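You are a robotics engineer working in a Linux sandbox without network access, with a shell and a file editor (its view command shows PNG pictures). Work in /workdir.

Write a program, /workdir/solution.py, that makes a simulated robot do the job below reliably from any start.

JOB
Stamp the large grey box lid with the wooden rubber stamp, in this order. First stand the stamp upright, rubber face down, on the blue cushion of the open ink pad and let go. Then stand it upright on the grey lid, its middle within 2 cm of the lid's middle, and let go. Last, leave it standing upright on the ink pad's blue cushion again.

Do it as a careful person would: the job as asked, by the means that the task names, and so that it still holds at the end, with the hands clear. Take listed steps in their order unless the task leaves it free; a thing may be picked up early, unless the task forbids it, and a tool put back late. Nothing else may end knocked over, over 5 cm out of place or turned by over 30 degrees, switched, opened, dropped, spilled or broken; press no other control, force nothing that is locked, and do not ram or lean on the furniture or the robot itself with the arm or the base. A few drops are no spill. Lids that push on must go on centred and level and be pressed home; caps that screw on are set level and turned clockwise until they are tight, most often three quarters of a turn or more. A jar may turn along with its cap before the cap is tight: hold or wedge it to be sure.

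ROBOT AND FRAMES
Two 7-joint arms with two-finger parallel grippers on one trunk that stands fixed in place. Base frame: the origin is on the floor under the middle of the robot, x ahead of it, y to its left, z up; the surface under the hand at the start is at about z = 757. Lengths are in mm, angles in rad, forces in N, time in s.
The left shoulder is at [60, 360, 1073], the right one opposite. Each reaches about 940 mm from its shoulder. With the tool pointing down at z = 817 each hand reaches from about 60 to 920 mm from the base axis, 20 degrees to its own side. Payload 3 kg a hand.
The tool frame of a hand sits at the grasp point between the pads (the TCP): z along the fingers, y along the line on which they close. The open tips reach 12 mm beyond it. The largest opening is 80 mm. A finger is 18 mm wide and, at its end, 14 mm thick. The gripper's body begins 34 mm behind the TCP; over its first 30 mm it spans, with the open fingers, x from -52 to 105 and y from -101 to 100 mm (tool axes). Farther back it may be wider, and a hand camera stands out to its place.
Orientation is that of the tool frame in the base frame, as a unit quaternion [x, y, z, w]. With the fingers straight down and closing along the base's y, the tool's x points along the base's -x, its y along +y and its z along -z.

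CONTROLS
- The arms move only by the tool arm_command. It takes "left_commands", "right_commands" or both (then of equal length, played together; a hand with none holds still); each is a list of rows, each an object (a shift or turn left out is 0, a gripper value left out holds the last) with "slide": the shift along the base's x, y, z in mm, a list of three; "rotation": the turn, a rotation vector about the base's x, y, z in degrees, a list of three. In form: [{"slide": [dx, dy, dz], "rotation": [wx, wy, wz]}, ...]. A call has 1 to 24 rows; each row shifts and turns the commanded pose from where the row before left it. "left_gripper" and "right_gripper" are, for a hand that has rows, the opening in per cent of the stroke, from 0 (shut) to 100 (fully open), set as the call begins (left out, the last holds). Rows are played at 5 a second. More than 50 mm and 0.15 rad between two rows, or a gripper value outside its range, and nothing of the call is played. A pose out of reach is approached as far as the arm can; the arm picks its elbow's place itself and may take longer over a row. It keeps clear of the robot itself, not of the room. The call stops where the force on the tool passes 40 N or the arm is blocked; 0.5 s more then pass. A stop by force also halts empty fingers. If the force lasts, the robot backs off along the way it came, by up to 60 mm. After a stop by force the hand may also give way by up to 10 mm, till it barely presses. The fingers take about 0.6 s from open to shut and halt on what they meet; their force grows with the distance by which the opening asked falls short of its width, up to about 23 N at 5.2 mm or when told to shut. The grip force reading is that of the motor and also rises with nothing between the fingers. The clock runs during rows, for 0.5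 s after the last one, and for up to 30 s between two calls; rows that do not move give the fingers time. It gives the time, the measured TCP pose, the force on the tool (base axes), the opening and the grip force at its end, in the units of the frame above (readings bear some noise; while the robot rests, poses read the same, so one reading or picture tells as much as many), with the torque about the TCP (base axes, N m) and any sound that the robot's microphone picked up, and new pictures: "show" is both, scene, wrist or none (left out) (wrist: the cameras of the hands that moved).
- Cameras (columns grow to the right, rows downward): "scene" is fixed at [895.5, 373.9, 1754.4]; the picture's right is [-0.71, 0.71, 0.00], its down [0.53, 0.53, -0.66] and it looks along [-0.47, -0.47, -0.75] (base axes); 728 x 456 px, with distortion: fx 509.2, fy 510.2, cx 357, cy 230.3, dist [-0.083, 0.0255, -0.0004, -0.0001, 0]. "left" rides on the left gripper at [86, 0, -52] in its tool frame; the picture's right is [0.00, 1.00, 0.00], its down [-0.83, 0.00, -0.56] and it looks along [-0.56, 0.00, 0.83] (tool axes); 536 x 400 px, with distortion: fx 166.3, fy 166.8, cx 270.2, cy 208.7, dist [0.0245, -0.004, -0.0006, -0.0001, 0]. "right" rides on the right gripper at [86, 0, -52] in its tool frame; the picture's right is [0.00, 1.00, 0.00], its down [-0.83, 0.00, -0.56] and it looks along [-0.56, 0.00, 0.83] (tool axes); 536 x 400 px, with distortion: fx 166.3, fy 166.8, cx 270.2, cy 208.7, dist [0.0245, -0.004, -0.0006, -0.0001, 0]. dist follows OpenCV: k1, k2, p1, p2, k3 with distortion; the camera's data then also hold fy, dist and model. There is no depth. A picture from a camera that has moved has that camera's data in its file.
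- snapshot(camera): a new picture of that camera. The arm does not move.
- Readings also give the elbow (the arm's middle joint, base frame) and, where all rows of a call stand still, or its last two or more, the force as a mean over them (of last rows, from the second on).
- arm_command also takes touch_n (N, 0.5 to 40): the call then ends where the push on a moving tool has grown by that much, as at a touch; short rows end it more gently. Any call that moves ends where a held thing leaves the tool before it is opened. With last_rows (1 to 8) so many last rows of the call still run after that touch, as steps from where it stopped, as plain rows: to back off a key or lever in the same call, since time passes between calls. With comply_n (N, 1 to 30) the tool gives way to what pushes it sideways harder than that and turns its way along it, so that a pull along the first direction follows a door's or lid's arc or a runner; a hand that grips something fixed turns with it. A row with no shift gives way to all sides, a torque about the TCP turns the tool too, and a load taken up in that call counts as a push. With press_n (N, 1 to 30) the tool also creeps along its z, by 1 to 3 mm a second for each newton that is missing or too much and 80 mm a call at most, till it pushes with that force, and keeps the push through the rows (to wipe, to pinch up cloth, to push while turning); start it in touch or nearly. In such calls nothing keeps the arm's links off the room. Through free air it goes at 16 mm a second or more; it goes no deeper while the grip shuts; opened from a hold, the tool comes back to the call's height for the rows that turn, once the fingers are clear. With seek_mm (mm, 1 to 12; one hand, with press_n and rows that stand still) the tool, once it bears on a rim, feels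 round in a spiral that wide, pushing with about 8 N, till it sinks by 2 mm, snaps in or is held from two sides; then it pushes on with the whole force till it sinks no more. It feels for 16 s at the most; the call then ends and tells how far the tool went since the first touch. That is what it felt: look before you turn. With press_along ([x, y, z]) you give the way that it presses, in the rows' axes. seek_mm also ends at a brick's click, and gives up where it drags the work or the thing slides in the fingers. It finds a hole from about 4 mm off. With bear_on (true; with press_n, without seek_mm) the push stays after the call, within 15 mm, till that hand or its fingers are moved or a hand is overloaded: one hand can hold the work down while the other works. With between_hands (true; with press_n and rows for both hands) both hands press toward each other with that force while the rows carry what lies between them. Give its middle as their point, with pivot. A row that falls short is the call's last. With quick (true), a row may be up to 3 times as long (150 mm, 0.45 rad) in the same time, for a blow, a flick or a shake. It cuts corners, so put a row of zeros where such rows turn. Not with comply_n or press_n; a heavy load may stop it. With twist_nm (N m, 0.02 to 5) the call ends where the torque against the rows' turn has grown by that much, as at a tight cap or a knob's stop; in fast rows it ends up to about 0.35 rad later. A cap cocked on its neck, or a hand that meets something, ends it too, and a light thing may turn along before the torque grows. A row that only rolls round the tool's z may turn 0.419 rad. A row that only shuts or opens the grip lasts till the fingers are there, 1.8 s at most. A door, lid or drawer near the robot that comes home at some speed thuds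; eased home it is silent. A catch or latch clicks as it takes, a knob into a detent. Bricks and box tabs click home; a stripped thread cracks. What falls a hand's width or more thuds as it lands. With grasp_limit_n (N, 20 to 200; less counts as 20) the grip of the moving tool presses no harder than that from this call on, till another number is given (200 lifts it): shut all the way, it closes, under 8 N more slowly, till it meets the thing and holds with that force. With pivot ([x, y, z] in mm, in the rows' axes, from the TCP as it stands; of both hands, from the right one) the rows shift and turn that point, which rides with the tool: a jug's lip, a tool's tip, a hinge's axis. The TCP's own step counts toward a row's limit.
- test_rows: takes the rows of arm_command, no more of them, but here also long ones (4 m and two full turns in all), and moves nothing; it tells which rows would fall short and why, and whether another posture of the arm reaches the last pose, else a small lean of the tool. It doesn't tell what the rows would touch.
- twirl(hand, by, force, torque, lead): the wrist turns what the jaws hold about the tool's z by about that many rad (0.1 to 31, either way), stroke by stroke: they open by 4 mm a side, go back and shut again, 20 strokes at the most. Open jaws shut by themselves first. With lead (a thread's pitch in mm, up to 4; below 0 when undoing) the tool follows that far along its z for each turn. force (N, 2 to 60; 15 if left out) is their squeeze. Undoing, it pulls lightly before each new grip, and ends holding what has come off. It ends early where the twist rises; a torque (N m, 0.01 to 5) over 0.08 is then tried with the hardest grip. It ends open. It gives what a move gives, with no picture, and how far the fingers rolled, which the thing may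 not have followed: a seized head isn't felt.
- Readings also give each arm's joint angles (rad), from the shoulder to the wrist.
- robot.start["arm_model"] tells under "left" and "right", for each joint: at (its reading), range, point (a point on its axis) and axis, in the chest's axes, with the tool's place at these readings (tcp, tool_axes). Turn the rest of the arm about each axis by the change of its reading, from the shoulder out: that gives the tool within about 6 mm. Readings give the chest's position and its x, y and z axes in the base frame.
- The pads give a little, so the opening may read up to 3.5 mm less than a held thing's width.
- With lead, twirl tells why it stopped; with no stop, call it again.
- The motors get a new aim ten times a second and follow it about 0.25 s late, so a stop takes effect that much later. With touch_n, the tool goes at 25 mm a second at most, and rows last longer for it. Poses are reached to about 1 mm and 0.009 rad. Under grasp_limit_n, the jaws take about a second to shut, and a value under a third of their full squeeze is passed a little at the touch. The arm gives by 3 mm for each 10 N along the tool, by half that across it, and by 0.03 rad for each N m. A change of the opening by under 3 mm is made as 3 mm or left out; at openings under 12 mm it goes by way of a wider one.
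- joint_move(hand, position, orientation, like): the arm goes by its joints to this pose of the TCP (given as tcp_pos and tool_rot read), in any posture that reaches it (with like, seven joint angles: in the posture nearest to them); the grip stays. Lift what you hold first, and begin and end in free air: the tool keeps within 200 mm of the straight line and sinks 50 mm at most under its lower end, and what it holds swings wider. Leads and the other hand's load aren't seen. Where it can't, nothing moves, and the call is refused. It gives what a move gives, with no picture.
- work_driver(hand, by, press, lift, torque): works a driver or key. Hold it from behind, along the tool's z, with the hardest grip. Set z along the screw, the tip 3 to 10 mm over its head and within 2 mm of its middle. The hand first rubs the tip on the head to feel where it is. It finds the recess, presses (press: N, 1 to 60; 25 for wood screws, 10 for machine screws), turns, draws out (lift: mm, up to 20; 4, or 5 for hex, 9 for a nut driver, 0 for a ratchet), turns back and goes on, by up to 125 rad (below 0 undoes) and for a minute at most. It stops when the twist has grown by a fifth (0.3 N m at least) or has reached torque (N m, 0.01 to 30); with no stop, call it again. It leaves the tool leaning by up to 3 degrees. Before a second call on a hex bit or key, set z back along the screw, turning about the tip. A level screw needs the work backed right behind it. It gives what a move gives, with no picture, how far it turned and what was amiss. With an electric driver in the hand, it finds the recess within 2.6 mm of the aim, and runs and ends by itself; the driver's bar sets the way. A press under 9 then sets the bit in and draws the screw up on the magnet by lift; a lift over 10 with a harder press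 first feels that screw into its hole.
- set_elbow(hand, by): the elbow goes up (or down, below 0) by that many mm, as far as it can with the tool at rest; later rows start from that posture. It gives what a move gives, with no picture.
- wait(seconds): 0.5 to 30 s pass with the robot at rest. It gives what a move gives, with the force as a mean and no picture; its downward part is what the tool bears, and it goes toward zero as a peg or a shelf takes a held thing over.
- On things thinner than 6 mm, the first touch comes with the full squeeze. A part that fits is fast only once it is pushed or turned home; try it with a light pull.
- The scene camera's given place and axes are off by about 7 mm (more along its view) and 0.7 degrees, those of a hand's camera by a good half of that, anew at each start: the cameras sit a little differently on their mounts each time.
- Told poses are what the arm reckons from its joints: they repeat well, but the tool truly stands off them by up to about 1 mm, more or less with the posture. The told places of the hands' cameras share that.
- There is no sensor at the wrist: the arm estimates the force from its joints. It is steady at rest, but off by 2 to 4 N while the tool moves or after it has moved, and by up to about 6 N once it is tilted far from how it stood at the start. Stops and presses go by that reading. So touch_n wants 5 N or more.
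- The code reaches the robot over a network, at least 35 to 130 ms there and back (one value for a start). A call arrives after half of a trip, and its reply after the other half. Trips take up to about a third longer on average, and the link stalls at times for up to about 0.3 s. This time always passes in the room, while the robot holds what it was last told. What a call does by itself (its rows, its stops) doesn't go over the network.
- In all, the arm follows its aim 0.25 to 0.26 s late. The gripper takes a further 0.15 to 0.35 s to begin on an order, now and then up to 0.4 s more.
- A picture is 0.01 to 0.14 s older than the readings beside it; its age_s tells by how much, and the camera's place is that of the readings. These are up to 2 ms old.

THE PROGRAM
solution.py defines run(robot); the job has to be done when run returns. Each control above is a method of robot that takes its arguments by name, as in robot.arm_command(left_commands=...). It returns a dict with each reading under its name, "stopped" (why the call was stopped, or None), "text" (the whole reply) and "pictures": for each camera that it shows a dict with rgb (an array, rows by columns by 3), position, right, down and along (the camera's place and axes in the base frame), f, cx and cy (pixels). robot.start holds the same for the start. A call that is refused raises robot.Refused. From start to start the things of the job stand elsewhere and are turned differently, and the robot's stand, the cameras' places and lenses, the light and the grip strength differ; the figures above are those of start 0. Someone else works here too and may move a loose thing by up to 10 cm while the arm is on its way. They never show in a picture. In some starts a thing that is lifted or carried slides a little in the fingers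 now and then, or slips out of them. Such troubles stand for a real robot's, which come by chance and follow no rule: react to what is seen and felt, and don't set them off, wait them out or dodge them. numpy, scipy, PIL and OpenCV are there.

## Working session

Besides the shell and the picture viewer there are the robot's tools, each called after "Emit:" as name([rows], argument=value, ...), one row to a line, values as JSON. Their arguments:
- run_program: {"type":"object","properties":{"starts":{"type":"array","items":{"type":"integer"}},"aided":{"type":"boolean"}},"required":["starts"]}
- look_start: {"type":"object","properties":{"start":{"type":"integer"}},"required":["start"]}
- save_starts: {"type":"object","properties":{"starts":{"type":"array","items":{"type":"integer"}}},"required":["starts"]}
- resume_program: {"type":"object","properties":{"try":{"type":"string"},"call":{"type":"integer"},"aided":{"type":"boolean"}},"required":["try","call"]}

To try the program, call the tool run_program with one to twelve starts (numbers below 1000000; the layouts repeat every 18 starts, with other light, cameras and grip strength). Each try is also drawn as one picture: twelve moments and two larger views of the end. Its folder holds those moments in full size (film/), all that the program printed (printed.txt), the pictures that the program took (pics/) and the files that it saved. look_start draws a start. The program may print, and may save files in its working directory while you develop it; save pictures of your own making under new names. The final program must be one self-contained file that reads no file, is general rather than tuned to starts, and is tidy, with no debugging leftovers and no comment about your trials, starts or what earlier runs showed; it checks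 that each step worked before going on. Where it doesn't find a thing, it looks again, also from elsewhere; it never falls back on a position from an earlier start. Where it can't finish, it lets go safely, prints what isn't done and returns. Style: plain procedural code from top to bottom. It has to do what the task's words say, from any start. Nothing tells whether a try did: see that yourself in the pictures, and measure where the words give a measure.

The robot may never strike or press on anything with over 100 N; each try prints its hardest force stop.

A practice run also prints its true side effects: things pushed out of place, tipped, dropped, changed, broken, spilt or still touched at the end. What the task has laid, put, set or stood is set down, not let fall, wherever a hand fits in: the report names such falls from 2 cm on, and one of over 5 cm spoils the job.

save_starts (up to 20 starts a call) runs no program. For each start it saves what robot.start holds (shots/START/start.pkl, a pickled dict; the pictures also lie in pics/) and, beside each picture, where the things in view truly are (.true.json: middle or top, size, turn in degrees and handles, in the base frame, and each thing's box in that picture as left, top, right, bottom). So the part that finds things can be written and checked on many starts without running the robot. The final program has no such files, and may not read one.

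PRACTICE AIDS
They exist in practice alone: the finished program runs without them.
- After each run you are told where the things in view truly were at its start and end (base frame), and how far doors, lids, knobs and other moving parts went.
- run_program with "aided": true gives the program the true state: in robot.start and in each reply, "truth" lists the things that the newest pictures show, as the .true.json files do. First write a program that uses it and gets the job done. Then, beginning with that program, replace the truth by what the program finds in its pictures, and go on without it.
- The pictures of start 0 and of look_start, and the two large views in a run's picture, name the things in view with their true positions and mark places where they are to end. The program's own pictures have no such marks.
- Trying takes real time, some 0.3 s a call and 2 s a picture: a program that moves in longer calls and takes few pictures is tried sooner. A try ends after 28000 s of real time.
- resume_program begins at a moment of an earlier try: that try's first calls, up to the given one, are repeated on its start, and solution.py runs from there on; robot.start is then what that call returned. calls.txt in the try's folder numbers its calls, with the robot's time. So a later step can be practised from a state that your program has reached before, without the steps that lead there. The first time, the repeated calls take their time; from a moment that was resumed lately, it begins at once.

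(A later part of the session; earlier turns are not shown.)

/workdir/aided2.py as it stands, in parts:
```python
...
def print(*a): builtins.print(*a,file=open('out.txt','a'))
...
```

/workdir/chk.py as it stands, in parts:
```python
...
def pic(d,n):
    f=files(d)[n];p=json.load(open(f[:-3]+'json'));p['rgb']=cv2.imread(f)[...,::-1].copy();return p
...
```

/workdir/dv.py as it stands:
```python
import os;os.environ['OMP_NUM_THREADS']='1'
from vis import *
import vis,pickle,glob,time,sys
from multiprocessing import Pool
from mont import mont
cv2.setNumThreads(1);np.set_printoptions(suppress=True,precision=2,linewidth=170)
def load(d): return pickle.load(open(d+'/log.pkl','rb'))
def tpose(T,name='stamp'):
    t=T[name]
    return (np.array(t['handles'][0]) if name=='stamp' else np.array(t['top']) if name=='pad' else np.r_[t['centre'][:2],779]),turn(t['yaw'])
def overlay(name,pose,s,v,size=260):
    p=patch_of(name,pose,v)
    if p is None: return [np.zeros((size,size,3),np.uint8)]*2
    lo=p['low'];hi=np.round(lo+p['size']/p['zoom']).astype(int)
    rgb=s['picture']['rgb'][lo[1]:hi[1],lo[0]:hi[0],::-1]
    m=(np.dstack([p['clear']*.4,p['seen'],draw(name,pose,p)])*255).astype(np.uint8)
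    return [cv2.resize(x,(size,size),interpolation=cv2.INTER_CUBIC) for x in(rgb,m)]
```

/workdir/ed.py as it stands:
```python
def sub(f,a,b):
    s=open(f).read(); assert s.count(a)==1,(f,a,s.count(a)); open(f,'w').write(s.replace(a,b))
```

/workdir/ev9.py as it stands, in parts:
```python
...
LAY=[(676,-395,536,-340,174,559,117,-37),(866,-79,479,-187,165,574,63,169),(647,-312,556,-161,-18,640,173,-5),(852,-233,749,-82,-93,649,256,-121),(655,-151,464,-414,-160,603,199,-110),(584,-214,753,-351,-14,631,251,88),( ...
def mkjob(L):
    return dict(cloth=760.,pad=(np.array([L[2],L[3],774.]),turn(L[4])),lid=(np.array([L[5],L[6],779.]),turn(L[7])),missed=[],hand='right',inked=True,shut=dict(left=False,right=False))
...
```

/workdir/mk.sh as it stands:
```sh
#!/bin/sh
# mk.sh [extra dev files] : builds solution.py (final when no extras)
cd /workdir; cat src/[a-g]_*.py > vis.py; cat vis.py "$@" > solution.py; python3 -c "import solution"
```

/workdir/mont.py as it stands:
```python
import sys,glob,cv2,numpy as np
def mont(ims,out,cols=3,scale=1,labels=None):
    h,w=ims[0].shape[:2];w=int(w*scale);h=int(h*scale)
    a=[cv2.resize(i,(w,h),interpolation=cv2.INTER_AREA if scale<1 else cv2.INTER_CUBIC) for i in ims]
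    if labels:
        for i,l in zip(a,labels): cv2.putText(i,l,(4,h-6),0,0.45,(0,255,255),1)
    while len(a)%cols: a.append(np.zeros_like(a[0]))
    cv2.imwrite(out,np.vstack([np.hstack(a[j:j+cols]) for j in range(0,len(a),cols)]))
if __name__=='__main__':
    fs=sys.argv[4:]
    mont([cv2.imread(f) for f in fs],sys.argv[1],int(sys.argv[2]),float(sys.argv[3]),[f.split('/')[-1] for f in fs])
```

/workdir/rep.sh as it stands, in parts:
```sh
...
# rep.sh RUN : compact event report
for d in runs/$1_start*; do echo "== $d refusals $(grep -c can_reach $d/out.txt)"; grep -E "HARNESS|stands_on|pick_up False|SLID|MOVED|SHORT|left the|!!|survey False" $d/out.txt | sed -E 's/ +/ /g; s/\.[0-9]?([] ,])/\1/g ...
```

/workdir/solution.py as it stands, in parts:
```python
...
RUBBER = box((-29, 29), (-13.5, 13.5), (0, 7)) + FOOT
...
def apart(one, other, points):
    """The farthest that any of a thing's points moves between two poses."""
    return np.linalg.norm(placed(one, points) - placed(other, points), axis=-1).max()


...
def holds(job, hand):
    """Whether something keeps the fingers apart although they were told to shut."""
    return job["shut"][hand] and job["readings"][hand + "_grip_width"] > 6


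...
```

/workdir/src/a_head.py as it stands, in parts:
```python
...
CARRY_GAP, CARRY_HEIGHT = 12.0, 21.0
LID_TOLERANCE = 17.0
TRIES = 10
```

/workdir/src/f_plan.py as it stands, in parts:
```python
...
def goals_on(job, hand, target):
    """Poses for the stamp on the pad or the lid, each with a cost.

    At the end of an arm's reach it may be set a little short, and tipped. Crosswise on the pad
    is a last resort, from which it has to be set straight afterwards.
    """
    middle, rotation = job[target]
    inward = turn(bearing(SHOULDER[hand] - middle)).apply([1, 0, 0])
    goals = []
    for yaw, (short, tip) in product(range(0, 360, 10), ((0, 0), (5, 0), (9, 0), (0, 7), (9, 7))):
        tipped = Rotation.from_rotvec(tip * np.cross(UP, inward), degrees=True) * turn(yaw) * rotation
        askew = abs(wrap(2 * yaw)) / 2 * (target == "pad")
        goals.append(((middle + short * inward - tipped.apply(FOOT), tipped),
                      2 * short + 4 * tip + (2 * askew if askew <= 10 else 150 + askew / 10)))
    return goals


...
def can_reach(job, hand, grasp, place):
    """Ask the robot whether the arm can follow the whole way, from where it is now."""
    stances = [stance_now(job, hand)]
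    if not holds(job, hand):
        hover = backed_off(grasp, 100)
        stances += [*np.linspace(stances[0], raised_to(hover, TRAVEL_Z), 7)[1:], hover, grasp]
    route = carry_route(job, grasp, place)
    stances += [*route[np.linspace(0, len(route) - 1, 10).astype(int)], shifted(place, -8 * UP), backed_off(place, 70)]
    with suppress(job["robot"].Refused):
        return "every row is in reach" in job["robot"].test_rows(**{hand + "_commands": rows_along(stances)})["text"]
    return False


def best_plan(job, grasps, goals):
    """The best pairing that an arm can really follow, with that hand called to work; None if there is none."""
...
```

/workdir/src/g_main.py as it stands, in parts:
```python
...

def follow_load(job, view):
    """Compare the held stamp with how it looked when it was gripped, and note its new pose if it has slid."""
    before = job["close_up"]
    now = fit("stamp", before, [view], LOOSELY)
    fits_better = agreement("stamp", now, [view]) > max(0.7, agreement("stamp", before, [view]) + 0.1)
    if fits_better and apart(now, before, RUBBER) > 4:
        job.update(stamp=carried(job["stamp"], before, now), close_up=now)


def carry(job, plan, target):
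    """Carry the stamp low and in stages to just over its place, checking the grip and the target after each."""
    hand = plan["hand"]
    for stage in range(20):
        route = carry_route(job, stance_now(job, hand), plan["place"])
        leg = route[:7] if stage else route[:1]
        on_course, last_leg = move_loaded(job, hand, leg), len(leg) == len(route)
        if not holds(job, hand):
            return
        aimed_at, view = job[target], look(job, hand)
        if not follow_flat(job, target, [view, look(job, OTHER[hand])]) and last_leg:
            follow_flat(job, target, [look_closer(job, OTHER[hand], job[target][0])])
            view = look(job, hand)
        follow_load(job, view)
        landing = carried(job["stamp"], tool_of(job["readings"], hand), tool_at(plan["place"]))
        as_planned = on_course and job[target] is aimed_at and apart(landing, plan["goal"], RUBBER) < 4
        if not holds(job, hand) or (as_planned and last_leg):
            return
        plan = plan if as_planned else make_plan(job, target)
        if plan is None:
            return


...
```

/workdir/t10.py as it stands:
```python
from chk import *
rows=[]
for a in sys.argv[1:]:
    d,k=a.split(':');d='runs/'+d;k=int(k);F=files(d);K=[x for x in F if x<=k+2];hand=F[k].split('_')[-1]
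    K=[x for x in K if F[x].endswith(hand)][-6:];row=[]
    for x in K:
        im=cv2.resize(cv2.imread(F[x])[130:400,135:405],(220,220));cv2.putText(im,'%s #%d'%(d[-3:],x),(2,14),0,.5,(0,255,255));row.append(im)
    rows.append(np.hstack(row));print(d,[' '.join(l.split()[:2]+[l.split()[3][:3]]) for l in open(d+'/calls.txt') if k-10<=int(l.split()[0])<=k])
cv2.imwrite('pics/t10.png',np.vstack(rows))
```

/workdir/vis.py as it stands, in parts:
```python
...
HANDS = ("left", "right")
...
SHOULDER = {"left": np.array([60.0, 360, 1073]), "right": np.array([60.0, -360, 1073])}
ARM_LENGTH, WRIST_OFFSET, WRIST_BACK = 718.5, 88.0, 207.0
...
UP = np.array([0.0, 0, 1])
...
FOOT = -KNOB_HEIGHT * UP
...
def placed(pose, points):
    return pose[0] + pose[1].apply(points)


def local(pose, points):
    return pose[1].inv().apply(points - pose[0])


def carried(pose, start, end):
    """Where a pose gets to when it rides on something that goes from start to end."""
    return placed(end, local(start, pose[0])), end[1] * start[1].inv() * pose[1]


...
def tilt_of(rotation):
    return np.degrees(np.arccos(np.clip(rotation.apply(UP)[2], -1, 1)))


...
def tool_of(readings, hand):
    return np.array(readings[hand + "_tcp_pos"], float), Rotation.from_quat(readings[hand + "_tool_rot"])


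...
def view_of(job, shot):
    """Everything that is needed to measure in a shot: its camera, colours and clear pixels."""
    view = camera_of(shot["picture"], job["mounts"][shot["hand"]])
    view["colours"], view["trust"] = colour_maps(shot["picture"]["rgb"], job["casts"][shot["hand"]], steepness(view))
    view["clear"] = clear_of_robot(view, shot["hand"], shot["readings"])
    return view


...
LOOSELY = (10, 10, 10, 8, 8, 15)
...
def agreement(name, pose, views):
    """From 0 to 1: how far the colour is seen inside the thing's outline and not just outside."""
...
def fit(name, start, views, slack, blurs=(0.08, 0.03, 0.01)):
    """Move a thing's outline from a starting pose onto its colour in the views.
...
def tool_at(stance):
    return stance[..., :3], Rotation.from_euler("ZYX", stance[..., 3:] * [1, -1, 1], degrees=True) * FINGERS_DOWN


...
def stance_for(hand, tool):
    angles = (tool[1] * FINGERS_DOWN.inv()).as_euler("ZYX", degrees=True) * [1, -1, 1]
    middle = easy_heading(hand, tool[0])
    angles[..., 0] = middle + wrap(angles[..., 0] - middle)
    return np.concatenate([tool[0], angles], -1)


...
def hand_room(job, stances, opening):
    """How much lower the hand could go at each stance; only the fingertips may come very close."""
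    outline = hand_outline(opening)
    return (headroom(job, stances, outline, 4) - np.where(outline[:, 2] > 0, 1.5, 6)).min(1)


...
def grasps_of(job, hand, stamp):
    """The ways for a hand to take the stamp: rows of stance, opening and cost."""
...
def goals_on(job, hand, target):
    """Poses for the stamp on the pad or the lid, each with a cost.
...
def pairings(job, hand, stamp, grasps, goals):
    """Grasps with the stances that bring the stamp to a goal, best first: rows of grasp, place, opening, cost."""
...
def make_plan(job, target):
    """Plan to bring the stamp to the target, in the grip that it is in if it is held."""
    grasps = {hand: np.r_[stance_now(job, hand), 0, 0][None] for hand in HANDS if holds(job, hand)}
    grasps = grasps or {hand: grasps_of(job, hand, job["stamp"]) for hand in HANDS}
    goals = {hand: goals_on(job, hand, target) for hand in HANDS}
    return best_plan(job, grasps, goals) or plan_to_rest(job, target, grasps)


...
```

```bash
cd /workdir && cat > t11.py <<'EOF'
from chk import *
vis.can_reach=lambda *a:True
vis.call_hand=lambda *a:None
L=load('runs/023_start107');e=[e for e in L if e['tag']=='carry' and e['hand']=='right' and e['readings']['clock']>70][3]
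tool0=tool_of(e['readings'],'right');campose=lambda p:(np.array(p['position']),Rotation.from_matrix(np.array([p['right'],p['down'],p['along']]).T))
if len(sys.argv)>1:
  for k in (63,66,69,72):
    p=pic('runs/022_start107',k);tool=carried(tool0,campose(e['picture']),campose(p))
    r=dict(e['readings'],right_tcp_pos=tool[0],right_tool_rot=tool[1].as_quat());v=view_of(e['job'],dict(hand='right',picture=p,readings=r))
    b=carried(e['job']['close_up'],tool0,tool);n=fit('stamp',b,[v],LOOSELY)
    print(k,stance_for('right',tool),'knob in tool',local(tool,n[0]),'axis',n[1].apply(UP),'tilt %.0f'%tilt_of(n[1]),'agree %.2f -> %.2f'%(agreement('stamp',b,[v]),agreement('stamp',n,[v])))
for down in (0,8):
  for ang in (-18,-12,-6,6,12,18):
    job=dict(e['job'],readings=e['readings'],missed=[],shut=dict(left=False,right=True));R=Rotation.from_rotvec(ang*tool0[1].apply([0,1,0]),degrees=True)
    job['stamp']=(tool0[0]+R.apply(job['stamp'][0]-tool0[0]-down*UP),R*job['stamp'][1])
    p=make_plan(job,'lid');print(down,ang,p and (p['place'].round(),'foot',placed(p['goal'],FOOT).round(),'tilt %.0f'%tilt_of(p['goal'][1])))
EOF
python3 t11.py 1; python3 - <<'EOF'
import re,glob,numpy as np
V=lambda l:[np.array([float(x) for x in re.split('[ ,]+',m.strip())]) for m in re.findall(r'\[([^\]]+)\]',l)]
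E=[]
for d in sorted(sum([glob.glob('/workdir/runs/%s_*'%r) for r in ('010','013','014','017','019','020','023')],[])):
    for l in open(d+'/out.txt'):
        if ' survey True' in l: v=V(l);lid,tl=v[2],v[3]
        if 'stands_on lid True' in l: s,ts=V(l);E.append((np.linalg.norm((s-lid)[:2]),np.linalg.norm((ts-tl)[:2]),np.linalg.norm((s-lid-ts+tl)[:2])))
E=np.array(E);print(len(E),'vector error pct 50/90/100',np.percentile(E[:,2],[50,90,100]).round(1));print(E[E[:,1].argsort()][-8:].round(1).tolist())
EOF
```

```text
63 [ 798.5  -271.08  836.55   22.84   46.07    0.01] knob in tool [ -9.2    0.76 -10.09] axis [-0.01  0.03  1.  ] tilt 2 agree 0.82 -> 0.89
66 [ 789.27 -142.66  830.06   27.7    46.02   -0.29] knob in tool [ -9.26   1.05 -10.08] axis [-0.01  0.03  1.  ] tilt 2 agree 0.80 -> 0.85
69 [778.76 -14.12 844.48  32.41  45.91  -0.06] knob in tool [ -8.13   1.04 -11.57] axis [-0.01  0.02  1.  ] tilt 1 agree 0.82 -> 0.88
72 [768.48 115.45 840.04  36.82  46.13   0.31] knob in tool [ -7.5    0.88 -12.31] axis [-0.01  0.01  1.  ] tilt 1 agree 0.82 -> 0.87
0 -18 None
0 -12 (array([756., 217., 827.,  40.,  41.,  -0.]), 'foot', array([760., 221., 779.]), 'tilt 7')
0 -6 (array([756., 217., 827.,  40.,  47.,  -0.]), 'foot', array([760., 221., 779.]), 'tilt 7')
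0 6 None
0 12 None
0 18 None
8 -18 None
8 -12 (array([756., 216., 835.,  40.,  41.,  -0.]), 'foot', array([760., 221., 779.]), 'tilt 7')
8 -6 (array([756., 216., 835.,  40.,  47.,  -0.]), 'foot', array([760., 221., 779.]), 'tilt 7')
8 6 (array([761., 220., 835.,  40.,  52.,  -0.]), 'foot', array([760., 221., 779.]), 'tilt 0')
8 12 None
8 18 None
55 vector error pct 50/90/100 [1.9 3.4 4.7]
[[3.5, 5.8, 2.6], [5.2, 6.3, 1.7], [5.5, 6.3, 1.1], [9.1, 7.8, 1.3], [4.3, 8.1, 3.8], [11.3, 10.8, 1.0], [11.3, 11.4, 0.1], [15.7, 15.0, 0.7]]
```

```bash
cd /workdir && cat > t12.py <<'EOF'
from dv import *
from ev9 import LAY,mkjob
def stretch(hand,s):
    p,r=tool_at(s);pt=r.apply(UP);f=p-WRIST_BACK*pt-SHOULDER[hand];a=f-pt*(f@pt);return np.linalg.norm(f-WRIST_OFFSET*a/np.linalg.norm(a))
def show(job,t,h,r):
    g=carried(job['stamp'],tool_at(r[:6]),tool_at(r[6:12]))
    return '%s z%.0f lean %.0f>%.0f o%d cost %.0f short %.0f tip %.0f spare %.0f/%.0f room %.0f'%(h[0],job['stamp'][0][2]-r[2],r[4],r[10],r[12],r[13],np.linalg.norm((placed(g,FOOT)-job[t][0])[:2]),tilt_of(g[1]),ARM_LENGTH-stretch(h,r[:6]),ARM_LENGTH-stretch(h,r[6:12]),hand_room(job,r[None,6:12],60)[0])
for i,L in enumerate(LAY):
    job=mkjob(L);job['stamp']=(job['pad'][0]+61*UP,job['pad'][1])
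    C={h:pairings(job,h,job['stamp'],grasps_of(job,h,job['stamp']),goals_on(job,h,'lid')) for h in HANDS}
    print(i,' || '.join(show(job,'lid',h,C[h][0]) for h in HANDS if len(C[h])))
    if i==17:
        seen=set()
        for r in C['right']:
            k=show(job,'lid','right',r).split(' cost')[0]+show(job,'lid','right',r).split('short')[1][:9]
            if k not in seen: seen.add(k);print('    ',show(job,'lid','right',r))
            if len(seen)>9: break
EOF
python3 t12.py
```

```text
0 l z13 lean 20>20 o60 cost 32 short 0 tip 0 spare 20/307 room 32 || r z13 lean -0>-0 o60 cost 1 short 0 tip 0 spare 328/115 room 34
1 l z13 lean -0>-0 o60 cost 0 short 0 tip 0 spare 116/211 room 34 || r z13 lean -0>-0 o60 cost 0 short 0 tip 0 spare 351/140 room 34
2 l z13 lean -0>-0 o60 cost 0 short 0 tip 0 spare 86/196 room 34 || r z13 lean 10>10 o60 cost 10 short 0 tip 0 spare 302/50 room 33
3 l z13 lean 20>20 o60 cost 21 short 0 tip 0 spare 48/263 room 32 || r z13 lean 20>20 o60 cost 34 short 0 tip 0 spare 119/15 room 32
4 l z13 lean 28>28 o60 cost 44 short 0 tip 0 spare 11/310 room 32 || r z13 lean -0>-0 o60 cost 10 short 0 tip 0 spare 396/26 room 34
5 r z13 lean 20>20 o60 cost 28 short 0 tip 0 spare 170/31 room 32
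6 l z13 lean 20>20 o60 cost 30 short 0 tip 0 spare 25/151 room 32 || r z13 lean 42>42 o60 cost 61 short 0 tip 0 spare 296/1 room 12
7 l z13 lean -0>-0 o60 cost 1 short 0 tip 0 spare 127/154 room 34 || r z13 lean 36>36 o60 cost 54 short 0 tip 0 spare 345/5 room 23
8 l z13 lean 20>20 o60 cost 29 short 0 tip 0 spare 27/193 room 32 || r z13 lean -0>-0 o60 cost 1 short 0 tip 0 spare 437/59 room 34
9 l z13 lean 20>20 o60 cost 25 short 0 tip 0 spare 38/184 room 32 || r z13 lean -0>-0 o60 cost 0 short 0 tip 0 spare 212/57 room 34
10 l z13 lean -0>-0 o60 cost 0 short 0 tip 0 spare 176/291 room 34 || r z13 lean -0>-0 o60 cost 10 short 0 tip 0 spare 270/24 room 34
11 l z13 lean 28>28 o60 cost 46 short 0 tip 0 spare 7/405 room 32 || r z13 lean -0>-0 o60 cost 2 short 0 tip 0 spare 321/47 room 34
12 l z13 lean 46>46 o60 cost 66 short 0 tip 0 spare 0/315 room 5 || r z13 lean -0>-0 o60 cost 1 short 0 tip 0 spare 178/52 room 34
13 l z13 lean 10>10 o60 cost 16 short 0 tip 0 spare 34/248 room 33 || r z13 lean -0>-0 o60 cost 9 short 0 tip 0 spare 176/27 room 34
14 l z13 lean 36>36 o60 cost 54 short 0 tip 0 spare 4/224 room 23 || r z13 lean -0>-0 o60 cost 2 short 0 tip 0 spare 279/45 room 34
15 l z13 lean 10>10 o60 cost 15 short 0 tip 0 spare 37/196 room 33 || r z13 lean 20>20 o60 cost 34 short 0 tip 0 spare 195/15 room 32
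16 l z13 lean 10>10 o60 cost 11 short 0 tip 0 spare 49/255 room 33 || r z13 lean -0>-0 o60 cost 7 short 0 tip 0 spare 415/32 room 34
17 r z13 lean 46>46 o60 cost 83 short 9 tip 0 spare 158/2 room 4
     r z13 lean 46>46 o60 cost 83 short 9 tip 0 spare 158/2 room 4
     r z0 lean 46>46 o44 cost 90 short 5 tip 0 spare 162/1 room 17
     r z0 lean 50>50 o44 cost 94 short 5 tip 0 spare 163/3 room 9
     r z0 lean 42>42 o44 cost 94 short 9 tip 0 spare 159/2 room 25
     r z13 lean 42>49 o60 cost 95 short 0 tip 7 spare 155/0 room -2
     r z-4 lean 46>46 o40 cost 95 short 0 tip 0 spare 167/1 room 21
     r z0 lean 46>46 o44 cost 97 short 9 tip 0 spare 162/5 room 17
     r z-4 lean 50>50 o40 cost 99 short 0 tip 0 spare 169/4 room 13
     r z0 lean 50>50 o44 cost 100 short 9 tip 0 spare 163/7 room 9
     r z-4 lean 42>42 o40 cost 101 short 5 tip 0 spare 163/3 room 29
```

```bash
cd /workdir/src && PYTHONPATH=/workdir python3 - <<'EOF'
from ed import sub
sub('a_head.py','LID_TOLERANCE = 17.0','LID_TOLERANCE = 16.0')
sub('f_plan.py','((0, 0), (5, 0), (9, 0), (0, 7), (9, 7))','((0, 0), (5, 0), (9, 0), (9, 3), (0, 7), (9, 7))')
sub('g_main.py','''    """Carry the stamp low and in stages to just over its place, checking the grip and the target after each."""
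''','''    """Carry the stamp low and in stages to just over its place, checking the grip and the target after each.

    If either has changed the way is planned anew; where no better one is found, the hand keeps its course.
    """
''')
sub('g_main.py','''        follow_load(job, view)
        landing = carried(job["stamp"], tool_of(job["readings"], hand), tool_at(plan["place"]))
        as_planned = on_course and job[target] is aimed_at and apart(landing, plan["goal"], RUBBER) < 4
        if not holds(job, hand) or (as_planned and last_leg):
            return
        plan = plan if as_planned else make_plan(job, target)
        if plan is None:
            return
''','''        if not holds(job, hand):
            return
        follow_load(job, view)
        landing = carried(job["stamp"], tool_of(job["readings"], hand), tool_at(plan["place"]))
        as_planned = on_course and job[target] is aimed_at and apart(landing, plan["goal"], RUBBER) < 4
        better = None if as_planned else make_plan(job, target)
        if better:
            plan = better
        elif last_leg or not on_course:
            return
''')
EOF
cd /workdir; ./mk.sh dev_tail.py; sed -n '/^def carry(/,/^def stands_on/p' solution.py
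```

```text
def carry(job, plan, target):
    """Carry the stamp low and in stages to just over its place, checking the grip and the target after each.

    If either has changed the way is planned anew; where no better one is found, the hand keeps its course.
    """
    hand = plan["hand"]
    for stage in range(20):
        route = carry_route(job, stance_now(job, hand), plan["place"])
        leg = route[:7] if stage else route[:1]
        on_course, last_leg = move_loaded(job, hand, leg), len(leg) == len(route)
        if not holds(job, hand):
            return
        aimed_at, view = job[target], look(job, hand)
        if not follow_flat(job, target, [view, look(job, OTHER[hand])]) and last_leg:
            follow_flat(job, target, [look_closer(job, OTHER[hand], job[target][0])])
            view = look(job, hand)
        if not holds(job, hand):
            return
        follow_load(job, view)
        landing = carried(job["stamp"], tool_of(job["readings"], hand), tool_at(plan["place"]))
        as_planned = on_course and job[target] is aimed_at and apart(landing, plan["goal"], RUBBER) < 4
        better = None if as_planned else make_plan(job, target)
        if better:
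            plan = better
        elif last_leg or not on_course:
            return


def stands_on(job, target):
```

Emit:
run_program(starts=[1007,1025,1043,1061,1079,1097,1115,1133], aided=true)

```text
start 1007: the program ran to its end; ended at 129 s after 123 calls; force stops 0; side effects: none; picture: runs/024_start1007/film.png
truly, at the start (base frame, mm): rubber stamp middle [834.0, -92.0, 799.0], turned -90.0 degrees; ink pad top [797.0, -274.0, 774.0], turned -50.0 degrees; box lid middle [765.0, 224.0, 772.0], turned -73.0 degrees; ink pad middle [825.0, -251.0, 768.0], turned -50.0 degrees
truly, at the end (base frame, mm): rubber stamp middle [798.0, -275.0, 813.0], turned -51.0 degrees; ink pad top [797.0, -274.0, 774.0], turned -50.0 degrees; box lid middle [765.0, 224.0, 772.0], turned -73.0 degrees; ink pad middle [825.0, -251.0, 768.0], turned -50.0 degrees

start 1025: the program ran to its end; ended at 157 s after 130 calls; force stops 0; side effects: none; picture: runs/024_start1025/film.png
truly, at the start (base frame, mm): rubber stamp middle [834.0, -92.0, 799.0], turned -90.0 degrees; ink pad top [797.0, -274.0, 774.0], turned -50.0 degrees; box lid middle [765.0, 224.0, 772.0], turned -73.0 degrees; ink pad middle [825.0, -251.0, 768.0], turned -50.0 degrees
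truly, at the end (base frame, mm): rubber stamp middle [796.0, -275.0, 813.0], turned -51.0 degrees; ink pad top [797.0, -274.0, 774.0], turned -50.0 degrees; box lid middle [765.0, 224.0, 772.0], turned -73.0 degrees; ink pad middle [825.0, -251.0, 768.0], turned -50.0 degrees

start 1043: the program ran to its end; ended at 127 s after 122 calls; force stops 0; side effects: none; picture: runs/024_start1043/film.png
truly, at the start (base frame, mm): rubber stamp middle [834.0, -92.0, 799.0], turned -90.0 degrees; ink pad top [797.0, -275.0, 774.0], turned -50.0 degrees; box lid middle [765.0, 224.0, 772.0], turned -73.0 degrees; ink pad middle [825.0, -251.0, 768.0], turned -50.0 degrees
truly, at the end (base frame, mm): rubber stamp middle [792.0, -275.0, 813.0], turned -57.0 degrees; ink pad top [797.0, -275.0, 774.0], turned -50.0 degrees; box lid middle [765.0, 224.0, 772.0], turned -73.0 degrees; ink pad middle [825.0, -251.0, 768.0], turned -50.0 degrees

start 1061: the program ran to its end; ended at 206 s after 175 calls; force stops 0; side effects: none; picture: runs/024_start1061/film.png
truly, at the start (base frame, mm): rubber stamp middle [834.0, -92.0, 799.0], turned -90.0 degrees; ink pad top [797.0, -274.0, 774.0], turned -50.0 degrees; box lid middle [765.0, 224.0, 772.0], turned -73.0 degrees; ink pad middle [825.0, -251.0, 768.0], turned -50.0 degrees
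truly, at the end (base frame, mm): rubber stamp middle [795.0, -276.0, 813.0], turned 130.0 degrees; ink pad top [797.0, -274.0, 774.0], turned -50.0 degrees; box lid middle [765.0, 224.0, 772.0], turned -73.0 degrees; ink pad middle [825.0, -251.0, 768.0], turned -50.0 degrees

start 1079: the program ran to its end; ended at 140 s after 126 calls; force stops 0; side effects: none; picture: runs/024_start1079/film.png
truly, at the start (base frame, mm): rubber stamp middle [834.0, -92.0, 799.0], turned -90.0 degrees; ink pad top [797.0, -274.0, 774.0], turned -50.0 degrees; box lid middle [765.0, 224.0, 772.0], turned -73.0 degrees; ink pad middle [825.0, -251.0, 768.0], turned -50.0 degrees
truly, at the end (base frame, mm): rubber stamp middle [795.0, -275.0, 813.0], turned -51.0 degrees; ink pad top [797.0, -274.0, 774.0], turned -50.0 degrees; box lid middle [765.0, 224.0, 772.0], turned -73.0 degrees; ink pad middle [825.0, -251.0, 768.0], turned -50.0 degrees

start 1097: the program ran to its end; ended at 277 s after 206 calls; force stops 0; side effects: none; picture: runs/024_start1097/film.png
truly, at the start (base frame, mm): rubber stamp middle [834.0, -92.0, 799.0], turned -90.0 degrees; ink pad top [797.0, -275.0, 774.0], turned -50.0 degrees; box lid middle [765.0, 224.0, 772.0], turned -73.0 degrees; ink pad middle [825.0, -251.0, 768.0], turned -50.0 degrees
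truly, at the end (base frame, mm): rubber stamp middle [795.0, -275.0, 813.0], turned 131.0 degrees; ink pad top [797.0, -275.0, 774.0], turned -50.0 degrees; box lid middle [765.0, 224.0, 772.0], turned -73.0 degrees; ink pad middle [825.0, -251.0, 768.0], turned -50.0 degrees

start 1115: the program ran to its end; ended at 133 s after 126 calls; force stops 0; side effects: none; picture: runs/024_start1115/film.png
truly, at the start (base frame, mm): rubber stamp middle [834.0, -92.0, 799.0], turned -90.0 degrees; ink pad top [797.0, -274.0, 774.0], turned -50.0 degrees; box lid middle [765.0, 224.0, 772.0], turned -73.0 degrees; ink pad middle [825.0, -251.0, 768.0], turned -50.0 degrees
truly, at the end (base frame, mm): rubber stamp middle [797.0, -275.0, 813.0], turned -49.0 degrees; ink pad top [797.0, -274.0, 774.0], turned -50.0 degrees; box lid middle [765.0, 224.0, 772.0], turned -73.0 degrees; ink pad middle [825.0, -251.0, 768.0], turned -50.0 degrees

start 1133: the program ran to its end; ended at 139 s after 127 calls; force stops 0; side effects: none; picture: runs/024_start1133/film.png
truly, at the start (base frame, mm): rubber stamp middle [834.0, -92.0, 799.0], turned -90.0 degrees; ink pad top [797.0, -274.0, 774.0], turned -50.0 degrees; box lid middle [765.0, 224.0, 772.0], turned -73.0 degrees; ink pad middle [825.0, -251.0, 768.0], turned -50.0 degrees
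truly, at the end (base frame, mm): rubber stamp middle [795.0, -273.0, 813.0], turned -46.0 degrees; ink pad top [797.0, -274.0, 774.0], turned -50.0 degrees; box lid middle [765.0, 224.0, 772.0], turned -73.0 degrees; ink pad middle [825.0, -251.0, 768.0], turned -50.0 degrees
```

```bash
cd /workdir && for d in runs/024_*; do echo == $d; grep -E "stands_on|pick_up False|SLID|MOVED|SHORT|left the|plan_to_rest|make_plan.*None from|survey False" $d/out.txt | sed -E 's/ +/ /g; s/\.[0-9]?([] ,])/\1/g; s/\([0-9.]+s\)//' | cut -c1-125; done
```

```text
== runs/024_start1007
 62 stands_on pad True [ 797 -274 834] y-52 t0 TRUE [798, -273, 835] y-52 t0 
 95 stands_on lid True [758 218 839] y-33 t0 TRUE [758, 218, 840] y-34 t0 
 110 follow_load SLID [769 89 857] y-38 t0 -> [769 90 855] y-36 t4 TRUE [768, 89, 857] y-38 t7 w28 
 124 stands_on pad True [ 799 -274 834] y-51 t0 TRUE [798, -275, 835] y-51 t0 
== runs/024_start1025
 74 stands_on pad True [ 798 -276 835 ] y-53 t0 TRUE [797, -276, 835] y-52 t0 
 103 follow_load SLID [758 220 851] y-32 t0 -> [757 217 851 ] y-27 t2 TRUE [757, 218, 851] y-33 t0 w27 
 103 plan_to_rest !! False 
 103 make_plan lid None from [757 217 851 ] y-27 t2 TRUE [757, 218, 851] y-33 t0 
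 109 stands_on lid True [757 217 840 ] y-31 t0 TRUE [755, 217, 840] y-31 t0 
 151 stands_on pad True [ 797 -275 835 ] y-51 t0 TRUE [796, -275, 835] y-51 t0 
== runs/024_start1043
 62 stands_on pad True [ 798 -275 834] y-53 t0 TRUE [798, -274, 835] y-52 t0 
 88 follow_load SLID [759 218 852 ] y-33 t0 -> [754 211 853] y-29 t5 TRUE [755, 215, 853] y-40 t4 w24 
 88 plan_to_rest !! False 
 88 make_plan lid None from [754 211 853] y-29 t5 TRUE [755, 215, 853] y-40 t4 
 94 stands_on lid True [755 215 839] y-40 t0 TRUE [753, 215, 840] y-40 t0 
 123 stands_on pad True [ 794 -276 834] y-57 t0 TRUE [792, -275, 835] y-57 t0 
== runs/024_start1061
 62 stands_on pad True [ 796 -273 834] y-53 t0 TRUE [796, -274, 835] y-52 t0 
 94 stands_on lid True [758 220 839] y-32 t0 TRUE [757, 220, 840] y-33 t0 
 110 move right at [767 92 844 38 45 -0] wanted [767 91 842 38 45 0] F[1, 1, 2] the held thing left the tool; t 
 137 stands_on pad False [722 74 794] y-35 t89 TRUE [722, 75, 795] y-36 t89 
 201 stands_on pad True [ 795 -274 834] y128 t0 TRUE [795, -276, 835] y130 t0 
== runs/024_start1079
 60 stands_on pad True [ 797 -274 835] y-52 t0 TRUE [797, -274, 835] y-52 t0 
 96 stands_on lid True [759 219 840] y-32 t0 TRUE [759, 220, 840] y-33 t0 
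 136 stands_on pad True [ 796 -275 835] y-51 t0 TRUE [795, -275, 835] y-51 t0 
== runs/024_start1097
 69 stands_on pad True [ 797 -274 835] y-53 t0 TRUE [796, -275, 835] y-52 t0 
 83 follow_load SLID [ 798 -274 850] y-52 t0 -> [ 798 -274 848] y-48 t7 TRUE [796, -276, 849] y-52 t9 w29 
 89 follow_flat MOVED lid [766 225 779] y106 t0 -> [756 239 779] y100 t0 TRUE [765, 224, 772] y-73 t0 
 100 follow_flat MOVED lid [756 239 779] y100 t0 -> [767 221 779] y107 t0 TRUE [765, 224, 772] y-73 t0 
 143 stands_on lid True [758 215 840] y-35 t0 TRUE [758, 214, 840] y-36 t0 
 176 move right at [767 106 839 36 42 -0 ] wanted [768 87 842 36 42 -0] F[0, 0, 1] the held thing left the tool; t 
 206 stands_on pad False [717 108 794] y-38 t89 TRUE [718, 109, 795] y-39 t89 
 272 stands_on pad True [ 795 -274 835] y131 t0 TRUE [795, -275, 835] y131 t0 
== runs/024_start1115
 59 stands_on pad True [ 798 -273 835] y-51 t0 TRUE [797, -273, 835] y-51 t0 
 92 stands_on lid True [756 218 840] y-49 t0 TRUE [755, 218, 840] y-50 t0 
 129 stands_on pad True [ 797 -275 835] y-50 t0 TRUE [797, -275, 835] y-49 t0 
== runs/024_start1133
 62 stands_on pad True [ 798 -274 835] y-53 t0 TRUE [797, -275, 835] y-52 t0 
 96 stands_on lid True [758 219 840] y-33 t0 TRUE [757, 219, 840] y-33 t0 
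 117 follow_load SLID [ 788 -165 849] y-46 t0 -> [ 790 -167 849] y-51 t3 TRUE [787, -169, 851] y-48 t0 w27 
 135 stands_on pad True [ 797 -272 835] y-45 t0 TRUE [795, -273, 835] y-46 t0 
```

```bash
cd /workdir && ./mk.sh && cp solution.py v3_final.py && md5sum solution.py && awk 'length>120{print FNR": "length}' solution.py; grep -cE "truth|pickle|open\(|development" solution.py
```

```text
1721c78b9640973b6ee824f5afddcca2  solution.py
0
```

Emit:
run_program(starts=[114,115,116,117,118,119,120,121,122,123,124,125])

```text
start 114: the program ran to its end; ended at 140 s after 125 calls; force stops 0; side effects: none; picture: runs/025_start114/film.png
truly, at the start (base frame, mm): rubber stamp middle [904.0, -358.0, 799.0], turned -90.0 degrees; ink pad top [642.0, -248.0, 774.0], turned 110.0 degrees; box lid middle [758.0, 216.0, 772.0], turned -98.0 degrees; lollipop gift pack middle [522.0, -858.0, 900.0], turned -5.0 degrees; lollipop gift pack middle [522.0, -855.0, 860.0], turned 180.0 degrees; lollipop gift pack middle [522.0, -851.0, 820.0], turned -10.0 degrees; lollipop gift pack middle [522.0, -850.0, 780.0], turned 180.0 degrees
truly, at the end (base frame, mm): rubber stamp middle [639.0, -246.0, 813.0], turned -71.0 degrees; ink pad top [642.0, -248.0, 774.0], turned 110.0 degrees; box lid middle [758.0, 216.0, 772.0], turned -98.0 degrees; lollipop gift pack middle [522.0, -858.0, 900.0], turned -5.0 degrees; lollipop gift pack middle [522.0, -855.0, 860.0], turned 180.0 degrees; lollipop gift pack middle [522.0, -851.0, 820.0], turned -10.0 degrees; lollipop gift pack middle [522.0, -850.0, 780.0], turned 180.0 degrees; lollipop gift pack middle [792.0, -810.0, 980.0], turned 10.0 degrees

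start 115: the program ran to its end; ended at 134 s after 122 calls; force stops 0; side effects: none; picture: runs/025_start115/film.png
truly, at the start (base frame, mm): rubber stamp middle [682.0, -210.0, 799.0], turned -90.0 degrees; ink pad top [542.0, -117.0, 774.0], turned 22.0 degrees; box lid middle [704.0, 261.0, 772.0], turned 76.0 degrees; ink pad middle [529.0, -83.0, 768.0], turned 22.0 degrees
truly, at the end (base frame, mm): rubber stamp middle [542.0, -117.0, 813.0], turned -158.0 degrees; ink pad top [542.0, -117.0, 774.0], turned 22.0 degrees; box lid middle [704.0, 261.0, 772.0], turned 76.0 degrees; lollipop gift pack middle [472.0, -808.0, 900.0], turned -5.0 degrees; lollipop gift pack middle [472.0, -805.0, 860.0], turned -180.0 degrees; lollipop gift pack middle [472.0, -801.0, 820.0], turned -10.0 degrees; lollipop gift pack middle [742.0, -760.0, 980.0], turned 10.0 degrees; lollipop gift pack middle [472.0, -800.0, 780.0], turned 180.0 degrees; lollipop gift pack middle [742.0, -765.0, 940.0], turned 178.0 degrees; lollipop gift pack middle [742.0, -774.0, 900.0], turned 5.0 degrees; ink pad middle [529.0, -83.0, 768.0], turned 22.0 degrees; lollipop gift pack middle [742.0, -777.0, 860.0], turned -170.0 degrees

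start 116: the program ran to its end; ended at 129 s after 122 calls; force stops 0; side effects: none; picture: runs/025_start116/film.png
truly, at the start (base frame, mm): rubber stamp middle [646.0, -298.0, 799.0], turned -90.0 degrees; ink pad top [424.0, -396.0, 774.0], turned -37.0 degrees; box lid middle [667.0, 74.0, 772.0], turned -99.0 degrees; ink pad middle [446.0, -367.0, 768.0], turned -37.0 degrees; lollipop gift pack middle [422.0, -758.0, 900.0], turned -5.0 degrees; lollipop gift pack middle [692.0, -710.0, 980.0], turned 10.0 degrees; lollipop gift pack middle [422.0, -755.0, 860.0], turned -180.0 degrees; lollipop gift pack middle [692.0, -715.0, 940.0], turned 178.0 degrees; lollipop gift pack middle [422.0, -751.0, 820.0], turned -10.0 degrees; lollipop gift pack middle [692.0, -724.0, 900.0], turned 5.0 degrees; lollipop gift pack middle [692.0, -727.0, 860.0], turned -170.0 degrees; lollipop gift pack middle [422.0, -750.0, 780.0], turned 180.0 degrees; lollipop gift pack middle [684.0, -728.0, 820.0], turned 170.0 degrees; lollipop gift pack middle [678.0, -739.0, 780.0], turned 180.0 degrees
truly, at the end (base frame, mm): rubber stamp middle [425.0, -395.0, 813.0], turned -37.0 degrees; ink pad top [424.0, -396.0, 774.0], turned -37.0 degrees; box lid middle [667.0, 74.0, 772.0], turned -99.0 degrees; ink pad middle [446.0, -367.0, 768.0], turned -37.0 degrees

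start 117: the program ran to its end; ended at 128 s after 114 calls; force stops 0; side effects: none; picture: runs/025_start117/film.png
truly, at the start (base frame, mm): rubber stamp middle [734.0, -356.0, 799.0], turned -90.0 degrees; ink pad top [639.0, -232.0, 774.0], turned -5.0 degrees; box lid middle [673.0, 69.0, 772.0], turned -178.0 degrees; lollipop gift pack middle [472.0, -858.0, 900.0], turned -5.0 degrees; lollipop gift pack middle [472.0, -855.0, 860.0], turned -180.0 degrees; lollipop gift pack middle [472.0, -851.0, 820.0], turned -10.0 degrees; lollipop gift pack middle [472.0, -850.0, 780.0], turned 180.0 degrees; ink pad middle [642.0, -196.0, 768.0], turned -5.0 degrees
truly, at the end (base frame, mm): rubber stamp middle [640.0, -232.0, 813.0], turned -6.0 degrees; ink pad top [639.0, -232.0, 774.0], turned -5.0 degrees; box lid middle [673.0, 69.0, 772.0], turned -178.0 degrees; ink pad middle [642.0, -196.0, 768.0], turned -5.0 degrees; empty spare bag middle [477.0, 883.0, 757.0]

start 118: the program ran to its end; ended at 128 s after 115 calls; force stops 0; side effects: none; picture: runs/025_start118/film.png
truly, at the start (base frame, mm): rubber stamp middle [601.0, -262.0, 799.0], turned -90.0 degrees; ink pad top [513.0, -76.0, 774.0], turned -35.0 degrees; box lid middle [560.0, 241.0, 772.0], turned 177.0 degrees; ink pad middle [534.0, -46.0, 768.0], turned -35.0 degrees; lollipop middle [963.0, -186.0, 776.0], turned 97.0 degrees
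truly, at the end (base frame, mm): rubber stamp middle [513.0, -76.0, 813.0], turned -35.0 degrees; ink pad top [513.0, -76.0, 774.0], turned -35.0 degrees; box lid middle [560.0, 241.0, 772.0], turned 177.0 degrees; lollipop gift pack middle [422.0, -808.0, 900.0], turned -5.0 degrees; lollipop gift pack middle [422.0, -805.0, 860.0], turned -180.0 degrees; lollipop gift pack middle [692.0, -760.0, 980.0], turned 10.0 degrees; lollipop gift pack middle [422.0, -801.0, 820.0], turned -10.0 degrees; lollipop gift pack middle [692.0, -765.0, 940.0], turned 178.0 degrees; lollipop gift pack middle [692.0, -774.0, 900.0], turned 5.0 degrees; lollipop gift pack middle [422.0, -800.0, 780.0], turned 180.0 degrees; lollipop gift pack middle [692.0, -777.0, 860.0], turned -170.0 degrees; ink pad middle [534.0, -46.0, 768.0], turned -35.0 degrees; lollipop gift pack middle [684.0, -778.0, 820.0], turned 170.0 degrees

start 119: the program ran to its end; ended at 140 s after 127 calls; force stops 0; side effects: none; picture: runs/025_start119/film.png
truly, at the start (base frame, mm): rubber stamp middle [826.0, -205.0, 799.0], turned -90.0 degrees; ink pad top [543.0, -373.0, 774.0], turned -116.0 degrees; box lid middle [514.0, 247.0, 772.0], turned 101.0 degrees; ink pad middle [576.0, -389.0, 768.0], turned -116.0 degrees
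truly, at the end (base frame, mm): rubber stamp middle [543.0, -372.0, 813.0], turned -116.0 degrees; ink pad top [543.0, -373.0, 774.0], turned -116.0 degrees; box lid middle [514.0, 247.0, 772.0], turned 101.0 degrees; ink pad middle [576.0, -389.0, 768.0], turned -116.0 degrees

start 120: the program ran to its end; ended at 121 s after 118 calls; force stops 0; side effects: none; picture: runs/025_start120/film.png
truly, at the start (base frame, mm): rubber stamp middle [602.0, -127.0, 799.0], turned -90.0 degrees; ink pad top [684.0, -299.0, 774.0], turned 19.0 degrees; box lid middle [603.0, 162.0, 772.0], turned 24.0 degrees; ink pad middle [672.0, -265.0, 768.0], turned 19.0 degrees
truly, at the end (base frame, mm): rubber stamp middle [684.0, -300.0, 813.0], turned -162.0 degrees; ink pad top [684.0, -299.0, 774.0], turned 19.0 degrees; box lid middle [603.0, 162.0, 772.0], turned 24.0 degrees; ink pad middle [672.0, -265.0, 768.0], turned 19.0 degrees; empty spare bag middle [477.0, 883.0, 757.0]

start 121: the program ran to its end; ended at 114 s after 109 calls; force stops 0; side effects: none; picture: runs/025_start121/film.png
truly, at the start (base frame, mm): rubber stamp middle [551.0, -223.0, 799.0], turned -90.0 degrees; ink pad top [661.0, -174.0, 774.0], turned -49.0 degrees; box lid middle [621.0, 180.0, 772.0], turned -171.0 degrees; ink pad middle [688.0, -150.0, 768.0], turned -49.0 degrees
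truly, at the end (base frame, mm): rubber stamp middle [661.0, -175.0, 813.0], turned -49.0 degrees; ink pad top [661.0, -174.0, 774.0], turned -49.0 degrees; box lid middle [621.0, 180.0, 772.0], turned -171.0 degrees; ink pad middle [688.0, -150.0, 768.0], turned -49.0 degrees

start 122: the program ran to its end; ended at 126 s after 118 calls; force stops 0; side effects: none; picture: runs/025_start122/film.png
truly, at the start (base frame, mm): rubber stamp middle [638.0, -161.0, 799.0], turned -90.0 degrees; ink pad top [585.0, -364.0, 774.0], turned 73.0 degrees; box lid middle [670.0, 94.0, 772.0], turned 166.0 degrees; ink pad middle [550.0, -354.0, 768.0], turned 73.0 degrees
truly, at the end (base frame, mm): rubber stamp middle [585.0, -364.0, 813.0], turned -107.0 degrees; ink pad top [585.0, -364.0, 774.0], turned 73.0 degrees; box lid middle [670.0, 94.0, 772.0], turned 166.0 degrees; ink pad middle [550.0, -354.0, 768.0], turned 73.0 degrees

start 123: the program ran to its end; ended at 121 s after 115 calls; force stops 0; side effects: none; picture: runs/025_start123/film.png
truly, at the start (base frame, mm): rubber stamp middle [741.0, -312.0, 799.0], turned -90.0 degrees; ink pad top [689.0, -137.0, 774.0], turned -83.0 degrees; box lid middle [685.0, 219.0, 772.0], turned -112.0 degrees; ink pad middle [725.0, -133.0, 768.0], turned -83.0 degrees
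truly, at the end (base frame, mm): rubber stamp middle [687.0, -138.0, 813.0], turned -83.0 degrees; ink pad top [689.0, -137.0, 774.0], turned -83.0 degrees; box lid middle [685.0, 219.0, 772.0], turned -112.0 degrees; lollipop gift pack middle [472.0, -858.0, 900.0], turned -5.0 degrees; lollipop gift pack middle [472.0, -855.0, 860.0], turned 180.0 degrees; lollipop gift pack middle [472.0, -851.0, 820.0], turned -10.0 degrees; lollipop gift pack middle [742.0, -810.0, 980.0], turned 10.0 degrees; lollipop gift pack middle [472.0, -850.0, 780.0], turned 180.0 degrees; lollipop gift pack middle [742.0, -815.0, 940.0], turned 178.0 degrees; lollipop gift pack middle [742.0, -824.0, 900.0], turned 5.0 degrees

start 124: the program ran to its end; ended at 134 s after 130 calls; force stops 0; side effects: none; picture: runs/025_start124/film.png
truly, at the start (base frame, mm): rubber stamp middle [811.0, -123.0, 799.0], turned -90.0 degrees; ink pad top [447.0, -327.0, 774.0], turned -109.0 degrees; box lid middle [613.0, 181.0, 772.0], turned 47.0 degrees; ink pad middle [481.0, -339.0, 768.0], turned -109.0 degrees
truly, at the end (base frame, mm): rubber stamp middle [447.0, -325.0, 813.0], turned -110.0 degrees; ink pad top [447.0, -327.0, 774.0], turned -109.0 degrees; box lid middle [613.0, 181.0, 772.0], turned 47.0 degrees; ink pad middle [481.0, -339.0, 768.0], turned -109.0 degrees; empty spare bag middle [477.0, 883.0, 757.0]

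start 125: the program ran to its end; ended at 150 s after 130 calls; force stops 0; side effects: none; picture: runs/025_start125/film.png
truly, at the start (base frame, mm): rubber stamp middle [834.0, -92.0, 799.0], turned -90.0 degrees; ink pad top [797.0, -274.0, 774.0], turned -50.0 degrees; box lid middle [765.0, 224.0, 772.0], turned -73.0 degrees; ink pad middle [825.0, -251.0, 768.0], turned -50.0 degrees
truly, at the end (base frame, mm): rubber stamp middle [795.0, -274.0, 813.0], turned -51.0 degrees; ink pad top [797.0, -274.0, 774.0], turned -50.0 degrees; box lid middle [765.0, 224.0, 772.0], turned -73.0 degrees; ink pad middle [825.0, -251.0, 768.0], turned -50.0 degrees
```

```bash
cd /workdir && cat runs/025_*/printed.txt; timeout 550 python3 chk.py 025
```

```text
114 #50 pad 2mm t0 a0.86 | #87 lid 2mm t0 a0.91 | #120 pad 2mm t0 a0.85   replans in carry at []
115 #47 pad 4mm t0 a0.83 | #84 lid 3mm t0 a0.94 | #117 pad 2mm t0 a0.91   replans in carry at [75]
116 #47 pad 8mm t0 a0.77 | #84 lid 6mm t1 a0.95 | #117 pad 8mm t0 a0.82   replans in carry at [75]
117 #47 pad 5mm t0 a0.88 | #78 lid 5mm t0 a0.92 | #108 pad 6mm t0 a0.87   replans in carry at []
118 #47 pad 6mm t0 a0.73 | #80 lid 3mm t0 a0.84 | #110 pad 2mm t0 a0.89   replans in carry at []
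119 #50 pad 11mm t0 a0.91 | #86 lid 10mm t0 a0.93 | #122 pad 7mm t0 a0.91   replans in carry at []
120 #47 pad 4mm t0 a0.91 | #80 lid 3mm t0 a0.89 | #113 pad 4mm t0 a0.93   replans in carry at []
121 #44 pad 4mm t0 a0.87 | #74 lid 7mm t0 a0.86 | #104 pad 4mm t0 a0.89   replans in carry at []
122 #47 pad 7mm t0 a0.86 | #80 lid 6mm t0 a0.93 | #113 pad 7mm t0 a0.85   replans in carry at []
123 #47 pad 3mm t0 a0.88 | #80 lid 4mm t0 a0.94 | #110 pad 1mm t0 a0.90   replans in carry at []
124 #53 pad 2mm t0 a0.89 | #89 lid 4mm t0 a0.94 | #125 pad 1mm t0 a0.85   replans in carry at []
125 #51 pad 4mm t0 a0.86 | #88 lid 11mm t0 a0.76 | #125 pad 4mm t0 a0.61   replans in carry at []
```

View /workdir/pics/chk_025.png

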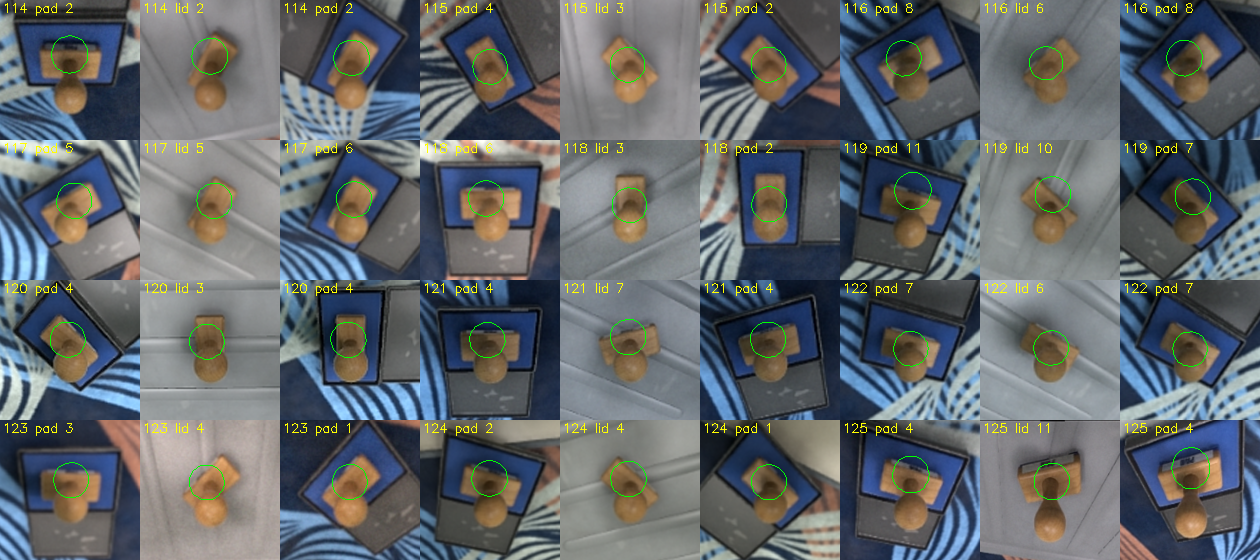

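```bash
cd /workdir && sed -i 's/x<=k+2/x<=k/' t10.py && python3 t10.py 025_start115:84 025_start116:84 025_start125:88 >/dev/null; md5sum solution.py runs/025_start125/solution.py; grep -n "#" solution.py | cut -c1-140
```

```text
1721c78b9640973b6ee824f5afddcca2  solution.py
1721c78b9640973b6ee824f5afddcca2  runs/025_start125/solution.py
17:# The robot.
27:# The table and the things. Other goods stand beyond CLUTTER_X and to the right of CLUTTER_Y.
38:# Stances high over the table: to set out from, to watch the other hand from, and to survey from.
48:# Ways to take the stamp, by its knob, its neck or its block: how far below the knob's middle, how far
49:# short of the axis, how much higher still will do, the opening, and a cost.
58:# ---------------------------------------------------------------- shapes
158:# ---------------------------------------------------------------- cameras
359:# ---------------------------------------------------------------- finding the things
557:# ---------------------------------------------------------------- moving and looking
713:# ---------------------------------------------------------------- planning
884:# ---------------------------------------------------------------- the job
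```

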